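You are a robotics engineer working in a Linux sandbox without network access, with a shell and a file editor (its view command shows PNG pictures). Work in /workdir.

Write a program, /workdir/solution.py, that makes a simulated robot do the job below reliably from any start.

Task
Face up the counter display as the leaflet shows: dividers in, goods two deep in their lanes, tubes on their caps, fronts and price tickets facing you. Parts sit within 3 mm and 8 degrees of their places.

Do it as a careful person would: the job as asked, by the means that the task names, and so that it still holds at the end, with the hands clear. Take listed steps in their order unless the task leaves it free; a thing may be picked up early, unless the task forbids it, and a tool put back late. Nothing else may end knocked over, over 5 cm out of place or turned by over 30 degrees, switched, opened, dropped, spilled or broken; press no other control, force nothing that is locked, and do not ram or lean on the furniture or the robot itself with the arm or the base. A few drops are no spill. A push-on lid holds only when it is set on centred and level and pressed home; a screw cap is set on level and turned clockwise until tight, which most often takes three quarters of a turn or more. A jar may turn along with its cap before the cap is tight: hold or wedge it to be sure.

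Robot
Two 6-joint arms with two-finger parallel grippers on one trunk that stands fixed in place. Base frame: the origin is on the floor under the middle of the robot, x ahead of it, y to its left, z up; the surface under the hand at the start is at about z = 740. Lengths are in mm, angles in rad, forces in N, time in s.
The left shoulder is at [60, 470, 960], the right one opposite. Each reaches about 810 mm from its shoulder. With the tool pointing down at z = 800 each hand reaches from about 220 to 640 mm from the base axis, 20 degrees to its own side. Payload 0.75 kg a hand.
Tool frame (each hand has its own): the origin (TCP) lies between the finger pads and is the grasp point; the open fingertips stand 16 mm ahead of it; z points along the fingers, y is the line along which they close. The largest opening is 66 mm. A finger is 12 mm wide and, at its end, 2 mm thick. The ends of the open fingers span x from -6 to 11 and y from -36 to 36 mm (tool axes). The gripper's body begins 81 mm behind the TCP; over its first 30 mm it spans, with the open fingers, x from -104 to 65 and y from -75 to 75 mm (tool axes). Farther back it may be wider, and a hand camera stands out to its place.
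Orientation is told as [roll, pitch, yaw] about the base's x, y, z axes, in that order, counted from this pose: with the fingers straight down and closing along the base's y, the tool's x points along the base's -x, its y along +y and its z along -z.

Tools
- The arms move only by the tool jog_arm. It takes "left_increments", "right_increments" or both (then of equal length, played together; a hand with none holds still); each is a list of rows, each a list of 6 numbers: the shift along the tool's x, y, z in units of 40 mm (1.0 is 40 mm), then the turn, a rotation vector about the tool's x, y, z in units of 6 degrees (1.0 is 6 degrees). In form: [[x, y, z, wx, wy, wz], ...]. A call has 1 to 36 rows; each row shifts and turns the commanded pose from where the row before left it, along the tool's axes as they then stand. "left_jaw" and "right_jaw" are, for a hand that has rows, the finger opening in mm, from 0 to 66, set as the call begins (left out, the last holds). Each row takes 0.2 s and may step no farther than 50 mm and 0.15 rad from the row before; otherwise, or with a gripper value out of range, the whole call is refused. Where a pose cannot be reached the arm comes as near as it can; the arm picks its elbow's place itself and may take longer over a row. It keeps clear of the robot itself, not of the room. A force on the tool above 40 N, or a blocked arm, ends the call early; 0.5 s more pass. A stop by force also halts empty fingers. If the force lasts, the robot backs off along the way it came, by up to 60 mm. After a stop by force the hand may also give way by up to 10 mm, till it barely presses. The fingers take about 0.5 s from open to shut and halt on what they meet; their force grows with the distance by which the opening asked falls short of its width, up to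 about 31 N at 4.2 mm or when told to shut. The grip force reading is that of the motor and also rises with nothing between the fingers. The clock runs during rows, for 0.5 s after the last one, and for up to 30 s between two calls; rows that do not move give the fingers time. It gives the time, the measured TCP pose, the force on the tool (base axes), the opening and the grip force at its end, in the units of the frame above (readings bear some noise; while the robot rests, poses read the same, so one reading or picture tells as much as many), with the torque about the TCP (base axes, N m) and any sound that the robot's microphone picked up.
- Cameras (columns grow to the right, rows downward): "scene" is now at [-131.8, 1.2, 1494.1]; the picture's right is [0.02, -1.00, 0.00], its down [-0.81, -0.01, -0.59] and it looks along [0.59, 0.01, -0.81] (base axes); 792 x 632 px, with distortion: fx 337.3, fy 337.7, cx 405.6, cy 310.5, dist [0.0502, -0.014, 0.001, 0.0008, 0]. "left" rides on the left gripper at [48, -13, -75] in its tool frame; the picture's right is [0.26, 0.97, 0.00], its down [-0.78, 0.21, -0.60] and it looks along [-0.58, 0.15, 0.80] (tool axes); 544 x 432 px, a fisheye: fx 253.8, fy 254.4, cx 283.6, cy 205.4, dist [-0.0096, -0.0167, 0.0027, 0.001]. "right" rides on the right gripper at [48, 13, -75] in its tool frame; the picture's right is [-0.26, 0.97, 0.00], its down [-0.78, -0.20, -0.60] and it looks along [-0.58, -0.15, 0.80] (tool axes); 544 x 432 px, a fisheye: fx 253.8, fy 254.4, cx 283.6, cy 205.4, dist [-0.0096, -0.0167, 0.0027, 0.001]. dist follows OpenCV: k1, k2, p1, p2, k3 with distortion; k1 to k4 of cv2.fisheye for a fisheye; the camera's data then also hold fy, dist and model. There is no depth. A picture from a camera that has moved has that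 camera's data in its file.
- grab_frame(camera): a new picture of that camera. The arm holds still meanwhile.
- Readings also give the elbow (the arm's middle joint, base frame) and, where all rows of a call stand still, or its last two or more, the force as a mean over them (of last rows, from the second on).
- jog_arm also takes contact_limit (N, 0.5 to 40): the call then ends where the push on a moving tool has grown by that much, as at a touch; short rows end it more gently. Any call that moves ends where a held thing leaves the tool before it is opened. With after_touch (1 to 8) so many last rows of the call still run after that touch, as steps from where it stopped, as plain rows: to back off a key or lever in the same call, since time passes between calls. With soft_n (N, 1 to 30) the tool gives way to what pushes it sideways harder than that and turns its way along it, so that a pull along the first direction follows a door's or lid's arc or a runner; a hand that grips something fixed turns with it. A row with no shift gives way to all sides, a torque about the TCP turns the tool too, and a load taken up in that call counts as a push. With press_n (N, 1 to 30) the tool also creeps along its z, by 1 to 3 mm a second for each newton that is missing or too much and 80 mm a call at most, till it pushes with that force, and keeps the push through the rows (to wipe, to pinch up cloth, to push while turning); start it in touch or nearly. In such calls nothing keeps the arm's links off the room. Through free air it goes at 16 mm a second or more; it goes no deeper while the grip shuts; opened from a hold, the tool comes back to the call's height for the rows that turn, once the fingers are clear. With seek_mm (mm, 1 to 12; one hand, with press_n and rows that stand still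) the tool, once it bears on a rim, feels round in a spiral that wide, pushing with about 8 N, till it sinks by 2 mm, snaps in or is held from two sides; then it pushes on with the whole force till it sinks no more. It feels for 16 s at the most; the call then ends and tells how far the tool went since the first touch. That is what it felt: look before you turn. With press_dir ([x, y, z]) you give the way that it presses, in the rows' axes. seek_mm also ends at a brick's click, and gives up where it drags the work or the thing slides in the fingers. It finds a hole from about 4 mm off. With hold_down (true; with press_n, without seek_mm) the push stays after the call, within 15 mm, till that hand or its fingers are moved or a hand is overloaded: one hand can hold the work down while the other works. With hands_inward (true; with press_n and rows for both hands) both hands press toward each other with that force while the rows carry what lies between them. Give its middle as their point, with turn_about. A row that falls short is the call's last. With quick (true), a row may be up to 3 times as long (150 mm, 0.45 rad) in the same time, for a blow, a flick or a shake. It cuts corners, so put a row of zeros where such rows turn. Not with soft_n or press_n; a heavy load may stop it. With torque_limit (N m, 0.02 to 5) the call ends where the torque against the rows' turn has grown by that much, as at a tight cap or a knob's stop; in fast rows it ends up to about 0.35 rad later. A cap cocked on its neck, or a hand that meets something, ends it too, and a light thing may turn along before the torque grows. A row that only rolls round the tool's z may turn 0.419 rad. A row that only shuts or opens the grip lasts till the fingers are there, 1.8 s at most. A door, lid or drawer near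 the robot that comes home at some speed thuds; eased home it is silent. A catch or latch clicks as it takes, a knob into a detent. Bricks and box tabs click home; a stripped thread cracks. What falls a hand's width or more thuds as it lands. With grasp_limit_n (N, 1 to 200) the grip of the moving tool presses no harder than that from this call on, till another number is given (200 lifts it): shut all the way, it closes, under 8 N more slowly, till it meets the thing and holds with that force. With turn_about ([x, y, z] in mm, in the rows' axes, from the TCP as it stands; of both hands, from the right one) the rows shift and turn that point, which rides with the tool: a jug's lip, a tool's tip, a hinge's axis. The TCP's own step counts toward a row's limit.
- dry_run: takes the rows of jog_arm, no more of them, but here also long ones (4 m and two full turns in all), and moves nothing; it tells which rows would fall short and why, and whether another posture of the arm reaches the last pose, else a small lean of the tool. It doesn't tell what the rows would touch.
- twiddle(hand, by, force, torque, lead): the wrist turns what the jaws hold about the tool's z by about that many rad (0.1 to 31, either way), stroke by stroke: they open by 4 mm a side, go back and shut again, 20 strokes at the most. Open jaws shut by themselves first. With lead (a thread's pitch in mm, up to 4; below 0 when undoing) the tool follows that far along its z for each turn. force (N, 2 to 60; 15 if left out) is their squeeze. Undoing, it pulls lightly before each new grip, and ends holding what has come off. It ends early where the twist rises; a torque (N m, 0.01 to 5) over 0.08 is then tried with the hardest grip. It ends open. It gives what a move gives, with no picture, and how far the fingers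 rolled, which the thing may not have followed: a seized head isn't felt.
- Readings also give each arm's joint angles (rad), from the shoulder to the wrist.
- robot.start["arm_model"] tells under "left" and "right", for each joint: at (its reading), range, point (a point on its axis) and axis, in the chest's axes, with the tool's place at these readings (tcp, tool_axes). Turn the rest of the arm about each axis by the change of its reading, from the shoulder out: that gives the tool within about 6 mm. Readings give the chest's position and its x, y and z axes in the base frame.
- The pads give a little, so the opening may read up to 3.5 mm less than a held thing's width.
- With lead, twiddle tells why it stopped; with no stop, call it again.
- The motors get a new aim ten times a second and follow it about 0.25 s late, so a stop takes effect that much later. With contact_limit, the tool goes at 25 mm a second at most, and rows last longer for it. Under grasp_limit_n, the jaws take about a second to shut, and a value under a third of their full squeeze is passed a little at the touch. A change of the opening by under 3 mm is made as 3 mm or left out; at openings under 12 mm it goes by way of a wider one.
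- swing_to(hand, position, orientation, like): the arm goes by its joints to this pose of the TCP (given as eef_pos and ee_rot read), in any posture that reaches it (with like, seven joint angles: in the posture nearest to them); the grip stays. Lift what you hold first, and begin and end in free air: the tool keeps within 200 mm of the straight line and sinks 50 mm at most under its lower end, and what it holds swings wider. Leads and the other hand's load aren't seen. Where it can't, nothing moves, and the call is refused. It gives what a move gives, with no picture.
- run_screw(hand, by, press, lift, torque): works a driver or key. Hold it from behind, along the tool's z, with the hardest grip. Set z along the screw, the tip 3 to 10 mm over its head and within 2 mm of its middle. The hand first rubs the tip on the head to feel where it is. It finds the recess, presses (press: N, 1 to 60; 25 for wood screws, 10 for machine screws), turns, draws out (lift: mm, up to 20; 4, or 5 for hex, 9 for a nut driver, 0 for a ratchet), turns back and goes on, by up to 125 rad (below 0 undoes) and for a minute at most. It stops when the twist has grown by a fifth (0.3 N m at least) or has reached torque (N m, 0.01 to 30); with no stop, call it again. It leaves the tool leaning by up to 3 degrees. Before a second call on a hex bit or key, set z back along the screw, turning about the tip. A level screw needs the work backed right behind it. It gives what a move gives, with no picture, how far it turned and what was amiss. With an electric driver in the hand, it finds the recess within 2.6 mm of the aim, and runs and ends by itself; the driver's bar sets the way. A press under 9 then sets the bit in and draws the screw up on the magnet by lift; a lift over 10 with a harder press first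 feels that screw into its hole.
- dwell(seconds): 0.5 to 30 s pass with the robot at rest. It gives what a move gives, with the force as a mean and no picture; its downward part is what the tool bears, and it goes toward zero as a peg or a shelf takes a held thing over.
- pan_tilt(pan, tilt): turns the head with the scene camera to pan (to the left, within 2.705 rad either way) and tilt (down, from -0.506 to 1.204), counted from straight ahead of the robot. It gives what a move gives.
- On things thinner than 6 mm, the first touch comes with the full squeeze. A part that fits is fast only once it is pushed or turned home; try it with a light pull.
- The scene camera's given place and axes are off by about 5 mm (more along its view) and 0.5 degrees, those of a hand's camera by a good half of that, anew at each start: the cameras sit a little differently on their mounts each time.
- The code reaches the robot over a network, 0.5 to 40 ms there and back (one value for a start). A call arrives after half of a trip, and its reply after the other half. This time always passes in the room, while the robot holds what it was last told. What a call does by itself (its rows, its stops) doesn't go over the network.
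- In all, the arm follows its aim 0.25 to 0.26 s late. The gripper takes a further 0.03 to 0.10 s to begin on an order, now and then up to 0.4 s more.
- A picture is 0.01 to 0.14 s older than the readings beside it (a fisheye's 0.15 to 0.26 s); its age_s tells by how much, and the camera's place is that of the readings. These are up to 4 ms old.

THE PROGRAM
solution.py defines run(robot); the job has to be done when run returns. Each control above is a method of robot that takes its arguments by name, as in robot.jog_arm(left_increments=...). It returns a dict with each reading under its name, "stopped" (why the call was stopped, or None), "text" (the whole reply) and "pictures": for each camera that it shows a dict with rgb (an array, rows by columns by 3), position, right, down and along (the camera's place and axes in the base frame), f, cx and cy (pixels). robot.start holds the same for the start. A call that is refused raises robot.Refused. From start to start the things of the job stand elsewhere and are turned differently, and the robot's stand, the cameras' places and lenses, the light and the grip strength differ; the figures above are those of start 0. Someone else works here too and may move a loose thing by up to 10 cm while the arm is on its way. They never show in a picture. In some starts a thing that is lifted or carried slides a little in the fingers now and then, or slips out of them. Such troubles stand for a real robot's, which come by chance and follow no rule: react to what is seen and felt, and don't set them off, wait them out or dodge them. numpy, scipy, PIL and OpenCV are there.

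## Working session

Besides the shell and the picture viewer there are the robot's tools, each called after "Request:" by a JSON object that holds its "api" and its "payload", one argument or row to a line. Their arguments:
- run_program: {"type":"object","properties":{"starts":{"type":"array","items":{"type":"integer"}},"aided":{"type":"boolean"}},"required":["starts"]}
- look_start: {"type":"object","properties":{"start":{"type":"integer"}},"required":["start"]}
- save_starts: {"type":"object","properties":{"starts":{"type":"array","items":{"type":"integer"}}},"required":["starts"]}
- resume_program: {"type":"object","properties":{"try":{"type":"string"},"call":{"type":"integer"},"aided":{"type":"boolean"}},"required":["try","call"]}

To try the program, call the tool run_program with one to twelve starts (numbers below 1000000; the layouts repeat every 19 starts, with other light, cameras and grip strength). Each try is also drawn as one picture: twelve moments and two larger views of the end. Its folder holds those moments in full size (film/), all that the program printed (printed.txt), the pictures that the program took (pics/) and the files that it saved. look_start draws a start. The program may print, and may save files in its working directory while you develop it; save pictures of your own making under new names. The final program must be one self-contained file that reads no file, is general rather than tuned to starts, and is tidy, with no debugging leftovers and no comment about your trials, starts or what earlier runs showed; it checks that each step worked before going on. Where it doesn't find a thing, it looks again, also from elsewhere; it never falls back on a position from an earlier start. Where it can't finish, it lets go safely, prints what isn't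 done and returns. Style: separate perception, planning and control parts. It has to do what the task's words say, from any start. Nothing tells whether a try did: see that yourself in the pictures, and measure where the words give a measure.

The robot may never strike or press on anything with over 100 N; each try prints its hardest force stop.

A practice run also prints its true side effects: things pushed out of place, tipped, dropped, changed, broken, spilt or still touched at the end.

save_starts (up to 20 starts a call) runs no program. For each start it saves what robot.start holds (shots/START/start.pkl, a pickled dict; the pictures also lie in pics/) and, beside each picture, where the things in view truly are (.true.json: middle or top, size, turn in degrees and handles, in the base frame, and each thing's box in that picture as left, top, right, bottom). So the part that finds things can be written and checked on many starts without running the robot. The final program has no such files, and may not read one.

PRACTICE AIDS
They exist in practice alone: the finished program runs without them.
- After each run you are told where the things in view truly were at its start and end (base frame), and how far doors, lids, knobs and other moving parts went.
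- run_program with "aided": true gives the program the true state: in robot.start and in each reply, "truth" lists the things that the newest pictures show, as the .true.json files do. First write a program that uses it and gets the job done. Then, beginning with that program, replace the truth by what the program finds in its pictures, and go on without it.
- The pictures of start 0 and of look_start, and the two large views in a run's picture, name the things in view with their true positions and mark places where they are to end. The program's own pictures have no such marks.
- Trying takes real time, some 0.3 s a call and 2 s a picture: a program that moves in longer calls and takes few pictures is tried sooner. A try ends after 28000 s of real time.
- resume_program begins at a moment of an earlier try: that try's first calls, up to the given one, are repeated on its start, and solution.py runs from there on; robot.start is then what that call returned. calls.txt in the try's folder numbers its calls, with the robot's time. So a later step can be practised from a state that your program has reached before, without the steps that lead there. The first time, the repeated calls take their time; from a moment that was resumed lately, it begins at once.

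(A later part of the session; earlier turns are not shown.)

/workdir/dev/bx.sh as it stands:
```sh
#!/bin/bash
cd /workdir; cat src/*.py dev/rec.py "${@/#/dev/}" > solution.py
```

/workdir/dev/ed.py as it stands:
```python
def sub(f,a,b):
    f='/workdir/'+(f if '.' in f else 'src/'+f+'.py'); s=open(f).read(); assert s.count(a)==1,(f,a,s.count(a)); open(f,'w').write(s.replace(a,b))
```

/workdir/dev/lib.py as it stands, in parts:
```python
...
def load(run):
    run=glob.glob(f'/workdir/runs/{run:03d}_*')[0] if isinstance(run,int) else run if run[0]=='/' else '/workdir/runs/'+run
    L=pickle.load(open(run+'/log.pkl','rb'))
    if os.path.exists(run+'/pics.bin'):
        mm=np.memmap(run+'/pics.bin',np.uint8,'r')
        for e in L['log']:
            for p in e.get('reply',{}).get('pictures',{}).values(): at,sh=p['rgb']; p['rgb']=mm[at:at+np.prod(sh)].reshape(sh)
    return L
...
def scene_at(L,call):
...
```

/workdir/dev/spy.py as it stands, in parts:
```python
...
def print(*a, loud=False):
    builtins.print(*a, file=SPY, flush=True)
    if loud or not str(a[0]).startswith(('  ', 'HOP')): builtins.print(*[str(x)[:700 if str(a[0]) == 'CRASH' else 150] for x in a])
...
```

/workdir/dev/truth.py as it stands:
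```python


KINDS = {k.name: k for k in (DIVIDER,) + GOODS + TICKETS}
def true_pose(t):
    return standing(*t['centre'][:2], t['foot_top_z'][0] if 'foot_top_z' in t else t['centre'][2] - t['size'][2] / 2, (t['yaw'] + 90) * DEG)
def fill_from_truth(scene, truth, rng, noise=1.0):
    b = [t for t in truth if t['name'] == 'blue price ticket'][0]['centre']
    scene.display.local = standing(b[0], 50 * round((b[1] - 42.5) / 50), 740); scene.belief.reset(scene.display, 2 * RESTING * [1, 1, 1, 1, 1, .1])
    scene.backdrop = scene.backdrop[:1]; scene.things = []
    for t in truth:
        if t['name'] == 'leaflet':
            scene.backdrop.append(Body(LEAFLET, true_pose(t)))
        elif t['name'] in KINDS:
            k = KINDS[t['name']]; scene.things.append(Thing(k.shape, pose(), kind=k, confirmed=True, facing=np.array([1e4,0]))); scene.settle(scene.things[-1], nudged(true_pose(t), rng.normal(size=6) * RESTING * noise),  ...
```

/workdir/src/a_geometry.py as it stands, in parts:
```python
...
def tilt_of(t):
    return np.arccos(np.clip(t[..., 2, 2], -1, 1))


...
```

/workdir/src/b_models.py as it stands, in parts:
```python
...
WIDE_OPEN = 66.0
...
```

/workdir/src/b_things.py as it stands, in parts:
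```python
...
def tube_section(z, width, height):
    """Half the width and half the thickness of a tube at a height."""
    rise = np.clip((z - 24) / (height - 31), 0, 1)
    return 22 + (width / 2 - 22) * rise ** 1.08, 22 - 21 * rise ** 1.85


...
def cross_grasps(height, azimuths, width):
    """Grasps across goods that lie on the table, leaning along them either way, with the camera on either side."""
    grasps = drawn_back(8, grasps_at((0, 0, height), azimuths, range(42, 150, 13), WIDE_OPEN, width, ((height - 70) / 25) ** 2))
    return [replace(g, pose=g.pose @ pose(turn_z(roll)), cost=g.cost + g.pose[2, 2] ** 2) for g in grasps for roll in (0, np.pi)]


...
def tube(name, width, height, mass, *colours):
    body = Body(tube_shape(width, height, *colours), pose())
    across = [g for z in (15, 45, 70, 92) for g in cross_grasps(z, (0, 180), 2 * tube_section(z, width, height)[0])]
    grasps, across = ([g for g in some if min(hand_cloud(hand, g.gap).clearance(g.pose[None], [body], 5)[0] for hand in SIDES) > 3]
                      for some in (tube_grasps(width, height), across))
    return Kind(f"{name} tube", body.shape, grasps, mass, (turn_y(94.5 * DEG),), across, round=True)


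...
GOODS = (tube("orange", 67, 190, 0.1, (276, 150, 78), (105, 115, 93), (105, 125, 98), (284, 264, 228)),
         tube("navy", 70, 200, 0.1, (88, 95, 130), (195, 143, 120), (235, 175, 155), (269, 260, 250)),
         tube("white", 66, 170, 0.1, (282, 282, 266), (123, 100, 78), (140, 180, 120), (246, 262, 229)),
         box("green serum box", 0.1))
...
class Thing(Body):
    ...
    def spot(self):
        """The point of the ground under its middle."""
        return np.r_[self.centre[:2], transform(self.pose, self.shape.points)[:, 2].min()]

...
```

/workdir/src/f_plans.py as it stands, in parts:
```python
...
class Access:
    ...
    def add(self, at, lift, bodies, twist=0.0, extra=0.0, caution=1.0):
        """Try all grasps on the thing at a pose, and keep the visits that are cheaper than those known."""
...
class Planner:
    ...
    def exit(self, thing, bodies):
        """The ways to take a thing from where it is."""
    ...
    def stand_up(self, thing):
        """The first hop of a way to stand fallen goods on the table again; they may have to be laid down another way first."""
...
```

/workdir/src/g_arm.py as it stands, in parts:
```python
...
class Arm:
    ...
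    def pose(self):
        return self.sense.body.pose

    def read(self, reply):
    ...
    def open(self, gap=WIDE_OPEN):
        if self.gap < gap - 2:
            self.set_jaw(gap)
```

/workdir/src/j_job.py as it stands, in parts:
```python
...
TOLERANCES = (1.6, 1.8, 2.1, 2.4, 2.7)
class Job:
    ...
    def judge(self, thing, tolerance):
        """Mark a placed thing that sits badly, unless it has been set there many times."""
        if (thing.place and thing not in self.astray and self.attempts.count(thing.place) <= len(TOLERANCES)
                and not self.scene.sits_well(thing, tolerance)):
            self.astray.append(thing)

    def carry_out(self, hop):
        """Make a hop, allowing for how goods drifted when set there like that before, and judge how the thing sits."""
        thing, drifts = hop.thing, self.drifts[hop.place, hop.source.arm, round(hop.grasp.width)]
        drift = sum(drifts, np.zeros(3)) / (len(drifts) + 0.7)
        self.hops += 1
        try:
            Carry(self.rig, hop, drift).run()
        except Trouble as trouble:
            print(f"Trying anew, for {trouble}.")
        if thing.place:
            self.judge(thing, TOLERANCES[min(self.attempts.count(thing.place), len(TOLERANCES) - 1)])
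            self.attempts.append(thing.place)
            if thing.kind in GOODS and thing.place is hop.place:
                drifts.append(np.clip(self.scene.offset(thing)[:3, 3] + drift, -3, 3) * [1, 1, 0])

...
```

```bash
cd /workdir && for s in 1 2 5 7 9 12 15; do echo "== $s"; grep -v '^  #' runs/026_start$s/spy.txt | grep -v "watcher\|touch:\|Not done\|Trying anew" | cut -c1-210; done
```

```text
== 1
HOP #30 t=89 white tube         [438. 260.] -> spot             ( 180  305   37) l h171 tilt 12 az  90 lift 30 tw 0 lean 0 cost 7.3
  holds: gap 7.8 (width 6.0) grip 20.4
  DROPPED white tube [433. 170. 864.] 44
  TROUBLE #45 it was dropped for practice
  STATE 47 [('wt', 'fallen', 'err -0.3 0.9 -2.2 yaw 3.4 tilt 95/95.0')]
HOP #47 t=129 white tube         [477. 241.] -> spot             (  33  248 -157) l h 44 tilt 94 az 180 lift 30 tw 0 lean 94 cost 13.7
  holds: gap 48.1 (width 46.9) grip 21.0
  STATE 73 [('wt', 'fallen', 'err 0.8 0.1 -1.5 yaw 1.9 tilt 95/95.8')]
HOP #73 t=190 white tube         [447. 245.] -> spot             (   9  298 -145) l h 71 tilt 81 az   0 lift 30 tw 0 lean 0 cost 8.0
  holds: gap 49.8 (width 50.7) grip 21.3
  TROUBLE #102 the left arm did not get there
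  STATE 102 []
HOP #102 t=268 orange tube        [620. 398.] -> spot             ( -74  479   40) l h191 tilt 12 az  90 lift 30 tw 0 lean 0 cost 8.3
  holds: gap 6.8 (width 6.0) grip 20.5
  DROPPED orange tube [696. 347. 860.] 117
  TROUBLE #118 it was dropped for practice
  STATE 120 [('ot', 'fallen', 'err 0.3 0.7 -3.7 yaw -4.5 tilt 97/97.0')]
HOP #120 t=321 navy tube          [453. 460.] -> spot             ( 224  471   50) l h 92 tilt 56 az  15 lift 30 tw 0 lean 0 cost 7.0
  holds: gap 50.5 (width 52.7) grip 21.2
  DROPPED navy tube [502. 492. 821.] 133
  TROUBLE #134 it was dropped for practice
  STATE 136 [('ot', 'fallen', 'err 0.7 0.7 -2.3 yaw -10.6 tilt 97/96.6')]
HOP #136 t=365 green serum box    [ 684. -472.] -> spot             (  86 -456  -86) r h116 tilt 25 az   0 lift 30 tw 0 lean 0 cost 6.9
  holds: gap 48.8 (width 50.0) grip 20.7
  DROPPED green serum box [ 681. -516.  848.] 148
  TROUBLE #149 it was dropped for practice
  STATE 156 [('ot', 'fallen', 'err 0.7 0.7 -2.2 yaw -10.7 tilt 97/96.6'), ('gsb', 'fallen', 'err -0.2 -1.2 -1.0 yaw 66.4 tilt 90/89.7')]
END calls 157 hops 6 t 428 real 417 cpu 86 MB 294
== 2
HOP #29 t=82 white tube         [ 553. -436.] -> spot             (  42 -321  121) r h171 tilt  0 az  90 lift 30 tw 0 lean 0 cost 7.8
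  holds: gap 7.9 (width 6.0) grip 22.0
  DROPPED white tube [ 622. -391.  858.] 42
  TROUBLE #43 it was dropped for practice
  STATE 47 [('wt', 'fallen', 'err -0.4 -1.4 -1.4 yaw 5.3 tilt 95/94.3')]
HOP #47 t=129 white tube         [ 613. -449.] -> spot             ( 221 -324   87) r h 44 tilt 94 az 180 lift 30 tw 0 lean 94 cost 13.9
  holds: gap 48.1 (width 46.9) grip 22.0
  NO WATCHER
  STATE 69 [('wt', 'fallen', 'err -0.7 -2.4 -1.4 yaw 1.0 tilt 95/95.2')]
HOP #69 t=175 white tube         [ 578. -478.] -> spot             ( 279 -292 -101) r h 75 tilt 55 az   0 lift 30 tw 0 lean 0 cost 9.0
  TROUBLE #73 the white tube has moved
  STATE 73 [('wt', 'fallen', 'err -0.8 -2.0 -0.6 yaw 13.4 tilt 95/93.9')]
HOP #73 t=190 white tube         [ 578. -477.] -> spot             ( 221 -324   87) r h 50 tilt 55 az   0 lift 30 tw 0 lean 94 cost 18.1
  holds: gap 47.4 (width 46.9) grip 22.4
  NO WATCHER
  STATE 96 [('wt', 'fallen', 'err 0.2 -2.0 -0.8 yaw -2.4 tilt 95/95.1')]
HOP #96 t=252 white tube         [ 583. -479.] -> spot             ( 279 -292 -101) r h 75 tilt 55 az   0 lift 30 tw 0 lean 0 cost 9.7
  holds: gap 49.9 (width 50.7) grip 22.4
  NO WATCHER
  STATE 116 []
HOP #116 t=299 green serum box    [ 466. -407.] -> spot             ( -72 -157    3) r h116 tilt  0 az 180 lift 30 tw 0 lean 0 cost 6.7
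  holds: gap 48.8 (width 50.0) grip 22.0
  DROPPED green serum box [ 420. -428.  849.] 130
  TROUBLE #130 it was dropped for practice
  STATE 132 [('gsb', 'fallen', 'err 0.6 -0.3 -2.4 yaw 1.0 tilt 90/89.5')]
HOP #132 t=337 green serum box    [ 424. -421.] -> spot             ( 149 -273 -145) r h 65 tilt 107 az 180 lift 30 tw 0 lean 90 cost 14.2
  holds: gap 48.8 (width 50.0) grip 21.5
  NO WATCHER
  STATE 155 [('gsb', 'fallen', 'err 0.3 -1.3 -1.2 yaw -0.3 tilt 90/90.2')]
HOP #155 t=392 green serum box    [ 507. -426.] -> spot             ( -72  170   91) r h109 tilt 94 az 180 lift 30 tw 0 lean 0 cost 10.9
  holds: gap 48.8 (width 50.0) grip 22.7
  STATE 187 []
HOP #187 t=467 navy tube          [313. 126.] -> spot             ( -72   69    2) l h201 tilt 25 az  90 lift 30 tw 0 lean 0 cost 8.0
  holds: gap 7.9 (width 6.0) grip 22.1
  DROPPED navy tube [207. 133. 850.] 203
  TROUBLE #204 it was dropped for practice
  STATE 206 [('nt', 'fallen', 'err -0.8 -0.1 1.2 yaw 0.4 tilt 92/92.7')]
HOP #206 t=519 navy tube          [285. 139.] -> spot             ( -48  279  -83) l h 71 tilt 81 az 180 lift 30 tw 0 lean 0 cost 7.1
  TROUBLE #210 something has been moved
  STATE 231 [('nt', 'fallen', 'err -0.5 -0.3 0.7 yaw 0.2 tilt 92/92.5')]
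HOP #231 t=588 navy tube          [285. 138.] -> spot             (  72  350   22) l h 73 tilt 68 az 180 lift 30 tw 0 lean 0 cost 7.3
  holds: gap 51.1 (width 50.4) grip 21.4
  STATE 262 []
HOP #262 t=675 orange tube        [ 424. -595.] -> spot             ( 160 -318   38) r h191 tilt  0 az  90 lift 30 tw 0 lean 0 cost 6.6
  holds: gap 7.6 (width 6.0) grip 21.9
  DROPPED orange tube [ 443. -676.  853.] 278
  TROUBLE #279 it was dropped for practice
  STATE 281 [('ot', 'fallen', 'err -3.4 -1.4 -1.7 yaw -9.0 tilt 93/93.9')]
HOP #281 t=726 orange tube        [ 395. -607.] -> spot             (  88 -307   63) r h 75 tilt 55 az 180 lift 30 tw 0 lean 0 cost 7.7
  holds: gap 50.9 (width 50.0) grip 21.8
  NO WATCHER
  STATE 304 []
END calls 305 hops 13 t 790 real 705 cpu 156 MB 277
== 5
HOP #22 t=69 green serum box    [ 478. -436.] -> spot             ( -67 -190 -173) r h116 tilt 12 az   0 lift 30 tw 0 lean 0 cost 6.8
  holds: gap 48.4 (width 50.0) grip 33.3
  DROPPED green serum box [ 528. -401.  843.] 35
  TROUBLE #36 it was dropped for practice
  STATE 38 [('gsb', 'fallen', 'err -0.7 -0.7 0.8 yaw 1.2 tilt 90/89.7')]
HOP #38 t=107 green serum box    [ 490. -414.] -> spot             ( 121 -272  -13) r h 68 tilt 81 az 180 lift 30 tw 0 lean 0 cost 8.0
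STOPPED 46 jog_arm stopped in row 8 (right hand): the held thing left the tool; the commanded pose is now the measured one
  TROUBLE #48 the right arm was stopped: stopped in row 8 (right hand): the held thing left the tool; the commanded pose is now the measured one
  STATE 52 [('gsb', 'fallen', 'err -0.5 0.7 -0.6 yaw -0.5 tilt 90/90.7')]
HOP #52 t=142 green serum box    [ 492. -415.] -> spot             (  44 -247  -40) r h 66 tilt 94 az   0 lift 30 tw 0 lean 90 cost 12.1
  TROUBLE #58 the green serum box has moved
  STATE 58 [('gsb', 'fallen', 'err 1.0 -0.6 -0.6 yaw -0.1 tilt 90/90.0')]
HOP #58 t=166 green serum box    [ 585. -415.] -> spot             ( 152 -297  -69) r h 73 tilt 42 az   0 lift 30 tw 0 lean 0 cost 8.3
  holds: gap 48.4 (width 50.0) grip 33.2
  NO WATCHER
  STATE 80 []
HOP #80 t=218 navy tube          [497. 249.] -> spot             ( -77  306  -33) l h201 tilt  0 az  90 lift 30 tw 0 lean 0 cost 8.4
  holds: gap 6.1 (width 6.0) grip 32.7
  DROPPED navy tube [475. 151. 862.] 95
  TROUBLE #96 it was dropped for practice
  STATE 102 [('nt', 'fallen', 'err -0.9 0.7 -2.8 yaw 9.8 tilt 96/96.0')]
HOP #102 t=274 navy tube          [474. 227.] -> spot             ( 132  339   62) l h 43 tilt 107 az 180 lift 30 tw 0 lean 94 cost 15.1
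  holds: gap 47.5 (width 46.7) grip 33.1
  NO WATCHER
  STATE 123 [('nt', 'fallen', 'err -0.7 2.0 -3.7 yaw 1.1 tilt 96/95.4')]
HOP #123 t=317 navy tube          [550. 191.] -> spot             ( 270  490  -50) l h 71 tilt 81 az 180 lift 30 tw 0 lean 0 cost 7.5
  TROUBLE #127 the navy tube has moved
  STATE 127 [('nt', 'fallen', 'err -1.3 0.9 -1.5 yaw 11.8 tilt 96/96.9')]
HOP #127 t=330 navy tube          [ 648. -424.] -> spot             (  48 -319   54) r h201 tilt 25 az  90 lift 30 tw 0 lean 0 cost 8.8
  holds: gap 7.2 (width 6.0) grip 32.9
  DROPPED navy tube [ 626. -337.  859.] 140
  TROUBLE #140 it was dropped for practice
  STATE 146 [('nt', 'fallen', 'err -1.6 -3.6 0.8 yaw 6.0 tilt 96/95.4'), ('nt', 'fallen', 'err -1.3 1.0 -1.4 yaw 11.8 tilt 96/96.9')]
HOP #146 t=385 orange tube        [ 693. -304.] -> spot             (  28 -302 -126) r h185 tilt 50 az  90 lift 112 tw 0 lean 0 cost 8.9
  holds: gap 7.2 (width 6.0) grip 32.6
  DROPPED orange tube [ 749. -275.  929.] 160
  TROUBLE #161 it was dropped for practice
  STATE 196 [('nt', 'fallen', 'err 1.1 -2.5 -1.2 yaw 9.9 tilt 96/96.3'), ('ot', 'missing', 'err -34.3 120.6 76.9 yaw 163.9 tilt 97/0.0'), ('nt', 'fallen', 'err -0.9 1.0 -1.2 yaw 11.8 tilt 96/96.7')]
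END calls 197 hops 9 t 544 real 526 cpu 121 MB 283
== 7
HOP #33 t=91 navy tube          [574. 149.] -> spot             ( -52  402  -40) l h 92 tilt 68 az 135 lift 30 tw 0 lean 0 cost 7.7
  holds: gap 44.5 (width 45.8) grip 32.9
  DROPPED navy tube [610. 184. 811.] 45
  TROUBLE #46 it was dropped for practice
  STATE 50 []
HOP #50 t=150 orange tube        [419. 177.] -> spot             ( -46  371  -13) l h 92 tilt 68 az  90 lift 30 tw 0 lean 0 cost 6.9
  holds: gap 35.8 (width 35.3) grip 32.6
  DROPPED orange tube [430. 260. 812.] 63
  TROUBLE #64 it was dropped for practice
  STATE 66 [('ot', 'fallen', 'err 0.4 1.5 -4.3 yaw -5.6 tilt 97/95.5')]
HOP #66 t=188 orange tube        [461. 214.] -> spot             (  95  515  -95) l h 48 tilt 68 az 180 lift 30 tw 0 lean 0 cost 9.3
  holds: gap 46.7 (width 46.6) grip 33.0
  STATE 93 []
HOP #93 t=245 navy tube          [ 618. -334.] -> spot             ( -68   27   39) r h201 tilt 25 az  90 lift 112 tw 0 lean 0 cost 8.8
  holds: gap 6.4 (width 6.0) grip 33.4
  DROPPED navy tube [ 584. -225.  942.] 106
  TROUBLE #107 it was dropped for practice
  STATE 145 [('nt', 'fallen', 'err 1.0 -1.2 -0.8 yaw 10.0 tilt 96/96.6'), ('gsb', 'missing', 'err -82.0 4.3 -1.1 yaw -23.4 tilt 34/0.0')]
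END calls 146 hops 4 t 429 real 447 cpu 122 MB 253
== 9
HOP #33 t=99 green serum box    [291. 157.] -> spot             ( -80   76    2) l h116 tilt 38 az   0 lift 30 tw 0 lean 0 cost 7.1
  holds: gap 48.8 (width 50.0) grip 22.7
  DROPPED green serum box [313. 114. 836.] 45
  TROUBLE #46 it was dropped for practice
  STATE 49 []
HOP #49 t=142 green serum box    [ 407. -468.] -> spot             ( 212 -379  -85) r h116 tilt  0 az   0 lift 30 tw 0 lean 0 cost 6.0
  holds: gap 48.8 (width 50.0) grip 23.0
  DROPPED green serum box [ 350. -470.  852.] 63
  TROUBLE #63 it was dropped for practice
  STATE 65 [('gsb', 'fallen', 'err -0.6 -0.0 -0.5 yaw 0.6 tilt 90/89.9')]
HOP #65 t=184 green serum box    [ 359. -429.] -> spot             (  41 -379   93) r h 26 tilt 120 az   0 lift 30 tw 0 lean 90 cost 15.8
  holds: gap 48.8 (width 50.0) grip 23.0
  NO WATCHER
  STATE 87 [('gsb', 'fallen', 'err 0.2 -2.3 -0.1 yaw -0.2 tilt 90/89.8')]
HOP #87 t=238 green serum box    [ 396. -476.] -> spot             (  63 -350  -79) r h 72 tilt 55 az   0 lift 30 tw 0 lean 0 cost 6.7
  holds: gap 48.8 (width 50.0) grip 22.7
  STATE 114 []
HOP #114 t=297 navy tube          [433. 319.] -> spot             ( 237  391  -72) l h201 tilt 25 az  90 lift 30 tw 0 lean 0 cost 6.6
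  holds: gap 7.0 (width 6.0) grip 23.3
  DROPPED navy tube [323. 314. 855.] 128
  TROUBLE #128 it was dropped for practice
  STATE 132 [('nt', 'fallen', 'err -0.6 1.1 -3.3 yaw -9.5 tilt 96/96.4')]
HOP #132 t=348 navy tube          [403. 270.] -> spot             (  21  311 -117) l h 48 tilt 68 az 180 lift 30 tw 0 lean 0 cost 9.4
  holds: gap 47.5 (width 46.7) grip 22.8
  STATE 177 [('nt', 'fallen', 'err 0.6 0.9 -2.8 yaw 0.4 tilt 92/91.1')]
HOP #177 t=477 navy tube          [371. 268.] -> spot             (  77  387   48) l h 69 tilt 94 az   0 lift 30 tw 0 lean 95 cost 12.7
  holds: gap 52.0 (width 50.4) grip 22.6
  STATE 207 [('nt', 'fallen', 'err -0.7 0.8 -2.0 yaw 3.0 tilt 96/95.8')]
HOP #207 t=542 navy tube          [436. 288.] -> spot             ( 153  431  -61) l h 73 tilt 68 az 180 lift 30 tw 0 lean 0 cost 6.9
  holds: gap 51.4 (width 50.4) grip 23.2
  STATE 236 []
HOP #236 t=613 white tube         [ 561. -371.] -> spot             ( -51 -370    1) r h171 tilt 12 az  90 lift 30 tw 0 lean 0 cost 6.9
  holds: gap 7.7 (width 6.0) grip 23.2
  DROPPED white tube [ 608. -443.  863.] 249
  TROUBLE #250 it was dropped for practice
  STATE 252 [('wt', 'fallen', 'err -0.6 -0.7 0.1 yaw -2.3 tilt 95/94.3')]
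HOP #252 t=659 white tube         [ 552. -469.] -> spot             ( 241 -360   81) r h 43 tilt 107 az 180 lift 30 tw 0 lean 94 cost 13.3
  holds: gap 47.8 (width 46.9) grip 22.9
  NO WATCHER
  STATE 275 [('wt', 'fallen', 'err 0.1 -3.0 0.2 yaw -0.5 tilt 95/94.4')]
HOP #275 t=716 white tube         [ 599. -456.] -> spot             ( 249 -358 -126) r h 73 tilt 68 az   0 lift 30 tw 0 lean 0 cost 6.7
  holds: gap 50.1 (width 50.7) grip 23.6
  NO WATCHER
  STATE 296 []
END calls 297 hops 11 t 772 real 661 cpu 132 MB 294
== 12
HOP #29 t=87 orange tube        [ 515. -395.] -> spot             ( 298 -381 -115) r h 92 tilt 56 az 180 lift 30 tw 0 lean 0 cost 6.3
  holds: gap 53.6 (width 53.2) grip 32.9
  DROPPED orange tube [ 545. -406.  821.] 41
  TROUBLE #42 it was dropped for practice
  STATE 44 [('ot', 'fallen', 'err 0.7 0.5 -1.2 yaw 6.0 tilt 97/95.4')]
HOP #44 t=126 orange tube        [ 574. -357.] -> spot             ( 188 -286   94) r h 75 tilt 55 az 180 lift 30 tw 0 lean 0 cost 7.5
  holds: gap 50.7 (width 50.0) grip 33.2
  STATE 73 []
HOP #73 t=201 navy tube          [515. 384.] -> spot             ( -19  520  -72) l h 92 tilt 62 az 165 lift 30 tw 0 lean 0 cost 6.5
  holds: gap 52.0 (width 52.7) grip 32.7
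  DROPPED navy tube [443. 397. 818.] 88
  TROUBLE #89 it was dropped for practice
  STATE 91 [('nt', 'fallen', 'err -0.5 1.9 -2.7 yaw -3.3 tilt 96/95.8')]
HOP #91 t=257 navy tube          [458. 418.] -> spot             ( 190  493  -43) l h 71 tilt 81 az 180 lift 30 tw 0 lean 0 cost 7.2
  holds: gap 51.0 (width 50.4) grip 33.4
  STATE 117 []
HOP #117 t=314 green serum box    [ 397. -166.] -> spot             (  89 -370  146) r h116 tilt 12 az   0 lift 30 tw 0 lean 0 cost 6.0
  holds: gap 48.5 (width 50.0) grip 33.0
  DROPPED green serum box [ 427. -111.  848.] 130
  TROUBLE #131 it was dropped for practice
  STATE 170 [('gsb', 'missing', 'err 56.9 37.5 -2.8 yaw 6.8 tilt 57/0.0')]
HOP #170 t=519 white tube         [499. 204.] -> spot             (  66  438  -25) l h171 tilt  0 az  90 lift 30 tw 0 lean 0 cost 9.1
  holds: gap 7.3 (width 6.0) grip 33.3
  DROPPED white tube [580. 190. 857.] 183
  TROUBLE #184 it was dropped for practice
  STATE 186 [('gsb', 'missing', 'err 56.9 37.5 -2.8 yaw 6.8 tilt 57/0.0'), ('wt', 'fallen', 'err 1.0 0.8 0.8 yaw -0.8 tilt 93/93.0')]
HOP #186 t=567 white tube         [542. 169.] -> spot             ( 152  240  104) l h 69 tilt 94 az   0 lift 30 tw 0 lean 94 cost 12.6
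  TROUBLE #192 the white tube has moved
  STATE 192 [('gsb', 'missing', 'err 56.9 37.5 -2.8 yaw 6.8 tilt 57/0.0'), ('wt', 'fallen', 'err 0.7 0.9 -0.7 yaw 12.7 tilt 93/93.8')]
HOP #192 t=590 white tube         [541. 169.] -> spot             ( 152  240  104) l h 44 tilt 94 az   0 lift 30 tw 0 lean 95 cost 17.9
  holds: gap 47.9 (width 46.9) grip 33.1
  STATE 220 [('gsb', 'missing', 'err 56.9 37.4 -2.8 yaw 6.8 tilt 57/0.0'), ('wt', 'fallen', 'err 1.1 -1.0 -1.8 yaw -4.0 tilt 93/94.0')]
HOP #220 t=648 white tube         [503. 143.] -> spot             ( 204  306  -43) l h 71 tilt 81 az 180 lift 30 tw 0 lean 0 cost 7.6
  holds: gap 50.3 (width 50.7) grip 33.0
  STATE 250 [('gsb', 'missing', 'err 56.9 37.4 -2.8 yaw 6.8 tilt 57/0.0')]
END calls 253 hops 9 t 744 real 691 cpu 179 MB 261
== 15
HOP #28 t=82 navy tube          [610. 482.] -> spot             ( -38  364  -90) l h 92 tilt 56 az 180 lift 30 tw 0 lean 0 cost 7.4
  holds: gap 52.3 (width 53.7) grip 23.3
  DROPPED navy tube [558. 550. 822.] 41
  TROUBLE #42 it was dropped for practice
  STATE 46 [('ot', 'fallen', 'err 0.9 -1.9 -1.7 yaw 9.5 tilt 95/95.0'), ('nt', 'fallen', 'err -2.4 -1.0 -4.5 yaw -0.9 tilt 96/95.0')]
HOP #46 t=139 orange tube        [629. 317.] -> spot             ( -43  234  -82) l h 11 tilt 120 az 180 lift 30 tw 0 lean 95 cost 28.2
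  holds: gap 44.9 (width 44.0) grip 23.1
  STATE 76 [('ot', 'fallen', 'err 0.3 1.7 0.7 yaw 10.4 tilt 97/97.2'), ('nt', 'fallen', 'err -0.6 -0.9 -0.7 yaw -4.2 tilt 96/96.6')]
HOP #76 t=212 orange tube        [322. 336.] -> spot             ( -59  243   87) l h 71 tilt 81 az   0 lift 30 tw 0 lean 0 cost 11.7
  holds: gap 50.7 (width 50.0) grip 23.5
  TROUBLE #110 the left arm finds no free way
  STATE 110 [('ot', 'fallen', 'err 0.5 1.6 1.9 yaw 12.2 tilt 97/97.2'), ('nt', 'fallen', 'err -0.5 -0.9 -0.6 yaw -4.2 tilt 96/96.6')]
HOP #110 t=311 orange tube        [321. 336.] -> spot             ( -43  234  -82) l h 43 tilt 107 az 180 lift 30 tw 0 lean 94 cost 14.6
  holds: gap 48.0 (width 46.6) grip 23.2
  STATE 149 [('ot', 'fallen', 'err 0.6 1.3 0.3 yaw 11.9 tilt 97/95.3'), ('nt', 'fallen', 'err -0.2 -1.0 -0.2 yaw -4.3 tilt 96/96.5')]
HOP #149 t=434 orange tube        [322. 338.] -> spot             ( -43  234  -82) l h 43 tilt 107 az 180 lift 30 tw 0 lean 94 cost 16.0
  holds: gap 48.0 (width 46.6) grip 23.1
  STATE 176 [('ot', 'fallen', 'err 0.9 1.8 0.2 yaw 12.0 tilt 97/95.7'), ('nt', 'fallen', 'err -0.2 -1.1 -0.2 yaw -4.4 tilt 96/96.5')]
HOP #176 t=497 orange tube        [322. 337.] -> spot             ( -43  233  -82) l h 43 tilt 107 az 180 lift 30 tw 0 lean 94 cost 15.8
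  holds: gap 48.0 (width 46.6) grip 22.8
  STATE 213 [('ot', 'fallen', 'err 0.1 1.3 -0.0 yaw 10.9 tilt 97/95.8'), ('nt', 'fallen', 'err -0.1 -1.2 -0.1 yaw -4.4 tilt 96/96.4')]
HOP #213 t=599 orange tube        [322. 336.] -> spot             ( -43  233  -82) l h 43 tilt 107 az 180 lift 30 tw 0 lean 94 cost 15.5
  holds: gap 48.0 (width 46.6) grip 22.7
HOP #241 t=672 white tube         [448. 416.] -> spot             ( -71   -6 -151) l h171 tilt  0 az  90 lift 30 tw 0 lean 0 cost 7.3
  holds: gap 7.8 (width 6.0) grip 22.5
  DROPPED white tube [477. 332. 859.] 257
  TROUBLE #258 it was dropped for practice
  STATE 264 [('ot', 'fallen', 'err 0.3 2.1 1.4 yaw 12.4 tilt 97/96.9'), ('gsb', 'fallen', 'err 0.4 0.9 -1.2 yaw -0.1 tilt 90/90.0'), ('nt', 'fallen', 'err 1.7 -1.5 -0.7 yaw -5.2 tilt 96/97.0'), ('wt', 'fallen',
HOP #264 t=737 orange tube        [322. 338.] -> spot             ( -40  323   83) l h 75 tilt 55 az   0 lift 30 tw 0 lean 0 cost 8.7
  holds: gap 50.7 (width 50.0) grip 23.0
  STATE 296 [('gsb', 'fallen', 'err 0.4 0.9 -0.9 yaw -0.1 tilt 90/90.0'), ('nt', 'fallen', 'err 1.6 -1.5 -0.3 yaw -5.3 tilt 96/96.8'), ('wt', 'fallen', 'err 1.2 -0.6 -1.0 yaw 6.4 tilt 93/92.7')]
HOP #296 t=810 green serum box    [422. 541.] -> spot             (  48  266  162) l h 72 tilt 55 az  90 lift 30 tw 0 lean 0 cost 7.3
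  holds: gap 42.9 (width 44.0) grip 22.8
  STATE 332 [('nt', 'fallen', 'err 1.6 -1.5 -0.2 yaw -5.3 tilt 96/96.8'), ('wt', 'fallen', 'err 0.9 -0.7 -0.7 yaw 8.0 tilt 93/92.9')]
HOP #332 t=901 navy tube          [587. 505.] -> spot             ( 250  373  140) l h 71 tilt 81 az   0 lift 30 tw 0 lean 0 cost 7.4
  holds: gap 51.1 (width 50.4) grip 22.6
  NO WATCHER
  STATE 359 [('wt', 'fallen', 'err 1.1 -0.7 -0.5 yaw 8.2 tilt 93/92.9')]
HOP #359 t=965 white tube         [494. 420.] -> spot             ( 135  357  -95) l h 75 tilt 55 az 180 lift 30 tw 0 lean 0 cost 8.4
  holds: gap 51.1 (width 50.7) grip 23.3
  NO WATCHER
  STATE 385 []
HOP #385 t=1025 white tube         [642.   0.] -> spot             ( 242 -373   47) r h164 tilt 62 az  90 lift 112 tw -50 lean 0 cost 15.9
  holds: gap 6.6 (width 6.0) grip 23.0
  DROPPED white tube [684. -28. 915.] 399
  TROUBLE #400 it was dropped for practice
  STATE 402 [('wt', 'fallen', 'err 0.1 -1.5 -1.6 yaw 0.7 tilt 93/93.6')]
HOP #402 t=1074 green serum box    [ 360. -297.] -> spot             ( 146 -457   79) r h116 tilt  0 az 180 lift 30 tw 0 lean 0 cost 6.2
  holds: gap 48.8 (width 50.0) grip 22.5
  DROPPED green serum box [ 331. -264.  848.] 415
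  TROUBLE #416 it was dropped for practice
  STATE 425 [('gsb', 'fallen', 'err 0.3 -0.4 -0.3 yaw -110.4 tilt 90/90.1'), ('wt', 'fallen', 'err 0.0 -1.5 -1.7 yaw 0.7 tilt 93/93.7')]
HOP #425 t=1139 green serum box    [ 305. -246.] -> spot             (  14 -419   60) r h 66 tilt 94 az  90 lift 30 tw 0 lean 90 cost 15.8
  holds: gap 42.9 (width 44.0) grip 23.0
  STATE 455 [('gsb', 'fallen', 'err 0.7 -1.2 -0.6 yaw -90.0 tilt 90/89.9'), ('wt', 'fallen', 'err 125.1 -350.7 -66.7 yaw 179.7 tilt 0/93.7')]
HOP #455 t=1208 green serum box    [ 379. -318.] -> spot             ( 125 -414  156) r h 70 tilt 68 az  90 lift 30 tw 0 lean 0 cost 6.4
  holds: gap 42.9 (width 44.0) grip 23.5
  STATE 483 [('wt', 'fallen', 'err 125.1 -350.6 -66.6 yaw 179.7 tilt 0/93.7')]
END calls 485 hops 16 t 1285 real 1187 cpu 230 MB 278
```

```bash
cd /workdir && export OMP_NUM_THREADS=1 OPENBLAS_NUM_THREADS=1 && cat > dev/t9.py <<'EOF'
exec(open('/workdir/dev/lib.py').read())
for run,call in (('026_start5',123),('026_start5',127),('026_start5',146),('026_start1',156),('026_start15',149),('026_start15',402),('026_start7',145)):
    L=load(run); sc=scene_at(L,call); pl=Planner(sc,np.random.default_rng(0))
    for t in sc.things:
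        if t.has_fallen:
            bodies=sc.bodies(but=[t]); src=pl.exit(t,bodies); bare=pl.exit(t,[sc.table]); none=pl.exit(t,[])
            ax=t.pose[:3,2]; roll=np.degrees(np.arcsin(t.pose[2,1]))
            hop=pl.stand_up(t)
            print(run,call,t.kind.name,'centre',t.centre,'axis',ax,'roll %.1f'%roll,'low %.1f'%(t.spot[2]-sc.table.pose[2,3]),'| n',np.isfinite(src.costs).sum(),np.isfinite(bare.costs).sum(),np.isfinite(none.costs).sum(),'least %.1f %.1f %.1f'%(src.least,bare.least,none.least),hop and (round(hop.cost,1),round(np.degrees(tilt_of(hop.target.pose)))))
EOF
timeout 550 python -u dev/t9.py
```

```text
026_start5 123 navy tube centre [595.27 279.77 755.72] axis [ 0.45  0.89 -0.09] roll 0.1 low -1.6 | n 42 60 60 least 1.1 1.1 0.3 (np.float64(7.6), 0)
026_start5 127 navy tube centre [594.66 278.73 757.92] axis [ 0.45  0.89 -0.12] roll 10.3 low -1.6 | n 0 0 0 least inf inf inf None
026_start5 146 navy tube centre [ 676.19 -507.77  758.66] axis [ 0.46 -0.88 -0.09] roll -0.7 low 1.3 | n 2 52 52 least 4.0 0.9 0.5 (np.float64(22.4), 94)
026_start5 146 navy tube centre [594.68 278.69 757.91] axis [ 0.45  0.89 -0.12] roll 10.3 low -1.6 | n 0 0 0 least inf inf inf None
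026_start1 156 orange tube centre [637.07 284.17 757.28] axis [-0.01 -0.99 -0.11] roll -9.0 low 0.0 | n 0 0 0 least inf inf inf None
026_start1 156 green serum box centre [ 703.43 -398.62  764.27] axis [-0.05  1.    0.  ] roll 89.7 low -0.9 | n 0 0 18 least inf inf 0.8 None
026_start15 149 orange tube centre [305.86 430.94 757.08] axis [-0.17  0.98 -0.09] roll -10.5 low -0.3 | n 37 69 100 least 2.7 2.4 0.3 (np.float64(15.6), 94)
026_start15 149 navy tube centre [575.17 406.35 757.21] axis [-0.11 -0.99 -0.11] roll 3.5 low 0.4 | n 72 84 86 least 1.0 1.0 0.2 (np.float64(7.1), 0)
026_start15 402 white tube centre [621.6  107.39 759.02] axis [ 0.04  1.   -0.06] roll 0.1 low 0.4 | n 0 0 0 least inf inf inf None
026_start7 145 navy tube centre [ 662.55 -424.68  757.22] axis [ 0.01 -0.99 -0.11] roll -8.7 low -0.7 | n 0 43 48 least inf 2.2 0.6 None
```

```bash
cd /workdir && export OMP_NUM_THREADS=1 OPENBLAS_NUM_THREADS=1 && PYTHONPATH=dev python - <<'EOF'
from ed import sub
sub('b_things','range(42, 150, 13), WIDE_OPEN','range(42, 150, 17), WIDE_OPEN')
sub('b_things','''    across = [g for z in (15, 45, 70, 92) for g in cross_grasps(z, (0, 180), 2 * tube_section(z, width, height)[0])]''',
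'''    across = [g for z, rolls in ((15, (-10, 0, 10)), (45, (-10, 0, 10)), (70, (-10, 0, 10)), (92, (0,)))
              for g in cross_grasps(z, np.add.outer((0, 180), rolls).flat, 2 * tube_section(z, width, height)[0])]''')
sub('j_job','''        if thing.place:
            self.judge(thing, TOLERANCES[min(''','''        if thing.has_fallen:
            self.planner.shunned.append(hop.target)
        if thing.place:
            self.judge(thing, TOLERANCES[min(''')
EOF
cat dev/t8.py; /usr/bin/time -v timeout 550 python -u dev/t9.py 2>&1 | grep "026_\|Maximum res\|Elapsed\|Error"
```

```text
import sys; exec(open('/workdir/dev/t7.py').read().split('def flipped')[0])
rng=np.random.default_rng(1); res=[]; pl=None
print([len(k.cross_grasps) for k in GOODS])
for run in sys.argv[1:]:
    tables={}
    for sc,th in cases(run,rng):
        pl=Planner(sc,rng); pl.spot_tables=tables; out=[]; t0=time.time(); c0=np.round(th.centre[:2])
        while th.has_fallen and len(out)<4:
            h=pl.stand_up(th)
            if h is None: break
            g=h.grasp.pose; out.append('%s z%.0f tilt %.0f cam%+d cost %.1f to %s'%(h.source.arm.hand[0],transform(g,(0,0,8))[2],np.arccos(-g[2,2])/DEG,np.sign(g[2,0]),h.cost,np.round(h.target.pose[:3,3]))); th.local=h.target.pose
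        res.append((not th.has_fallen,len(out))); print(run[-2:],th.kind.name[:6],c0,not th.has_fallen,out,'%.0fs'%(time.time()-t0))
print(len(res),np.mean(res,0))
```

```bash
cd /workdir && export OMP_NUM_THREADS=1 OPENBLAS_NUM_THREADS=1 && cat >> dev/t9.py <<'EOF'
import resource; print([len(k.cross_grasps) for k in GOODS], resource.getrusage(0).ru_maxrss>>10, time.process_time())
EOF
timeout 550 python -u dev/t9.py 2>&1 | tail -14
```

```text
026_start5 123 navy tube centre [595.27 279.77 755.72] axis [ 0.45  0.89 -0.09] roll 0.1 low -1.6 | n 54 108 118 least 1.1 1.1 0.3 (np.float64(7.5), 0)
026_start5 127 navy tube centre [594.66 278.73 757.92] axis [ 0.45  0.89 -0.12] roll 10.3 low -1.6 | n 26 38 38 least 0.8 0.8 0.4 (np.float64(7.5), 0)
026_start5 146 navy tube centre [ 676.19 -507.77  758.66] axis [ 0.46 -0.88 -0.09] roll -0.7 low 1.3 | n 3 98 102 least 3.6 0.8 0.4 (np.float64(23.3), 94)
026_start5 146 navy tube centre [594.68 278.69 757.91] axis [ 0.45  0.89 -0.12] roll 10.3 low -1.6 | n 26 38 38 least 0.8 0.8 0.4 (np.float64(7.5), 0)
026_start1 156 orange tube centre [637.07 284.17 757.28] axis [-0.01 -0.99 -0.11] roll -9.0 low 0.0 | n 18 18 18 least 1.8 1.8 1.2 (np.float64(15.7), 95)
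026_start1 156 green serum box centre [ 703.43 -398.62  764.27] axis [-0.05  1.    0.  ] roll 89.7 low -0.9 | n 0 0 10 least inf inf 0.8 None
026_start15 149 orange tube centre [305.86 430.94 757.08] axis [-0.17  0.98 -0.09] roll -10.5 low -0.3 | n 64 117 189 least 1.1 1.0 0.3 (np.float64(8.5), 0)
026_start15 149 navy tube centre [575.17 406.35 757.21] axis [-0.11 -0.99 -0.11] roll 3.5 low 0.4 | n 116 128 130 least 1.0 1.0 0.2 (np.float64(6.9), 0)
026_start15 402 white tube centre [621.6  107.39 759.02] axis [ 0.04  1.   -0.06] roll 0.1 low 0.4 | n 0 0 0 least inf inf inf None
026_start7 145 navy tube centre [ 662.55 -424.68  757.22] axis [ 0.01 -0.99 -0.11] roll -8.7 low -0.7 | n 0 58 88 least inf 2.2 0.3 None
[246, 240, 254, 168] 229 64.272526226
```

```bash
cd /workdir && rm -rf old/src_027 && cp -r src old/src_027 && dev/bx.sh spy.py && python -c "import ast;ast.parse(open('solution.py').read())" && df -h . | tail -1 && du -sh runs
```

```text
/dev/vda        252G   17G   65G  20% /
15G	runs
```

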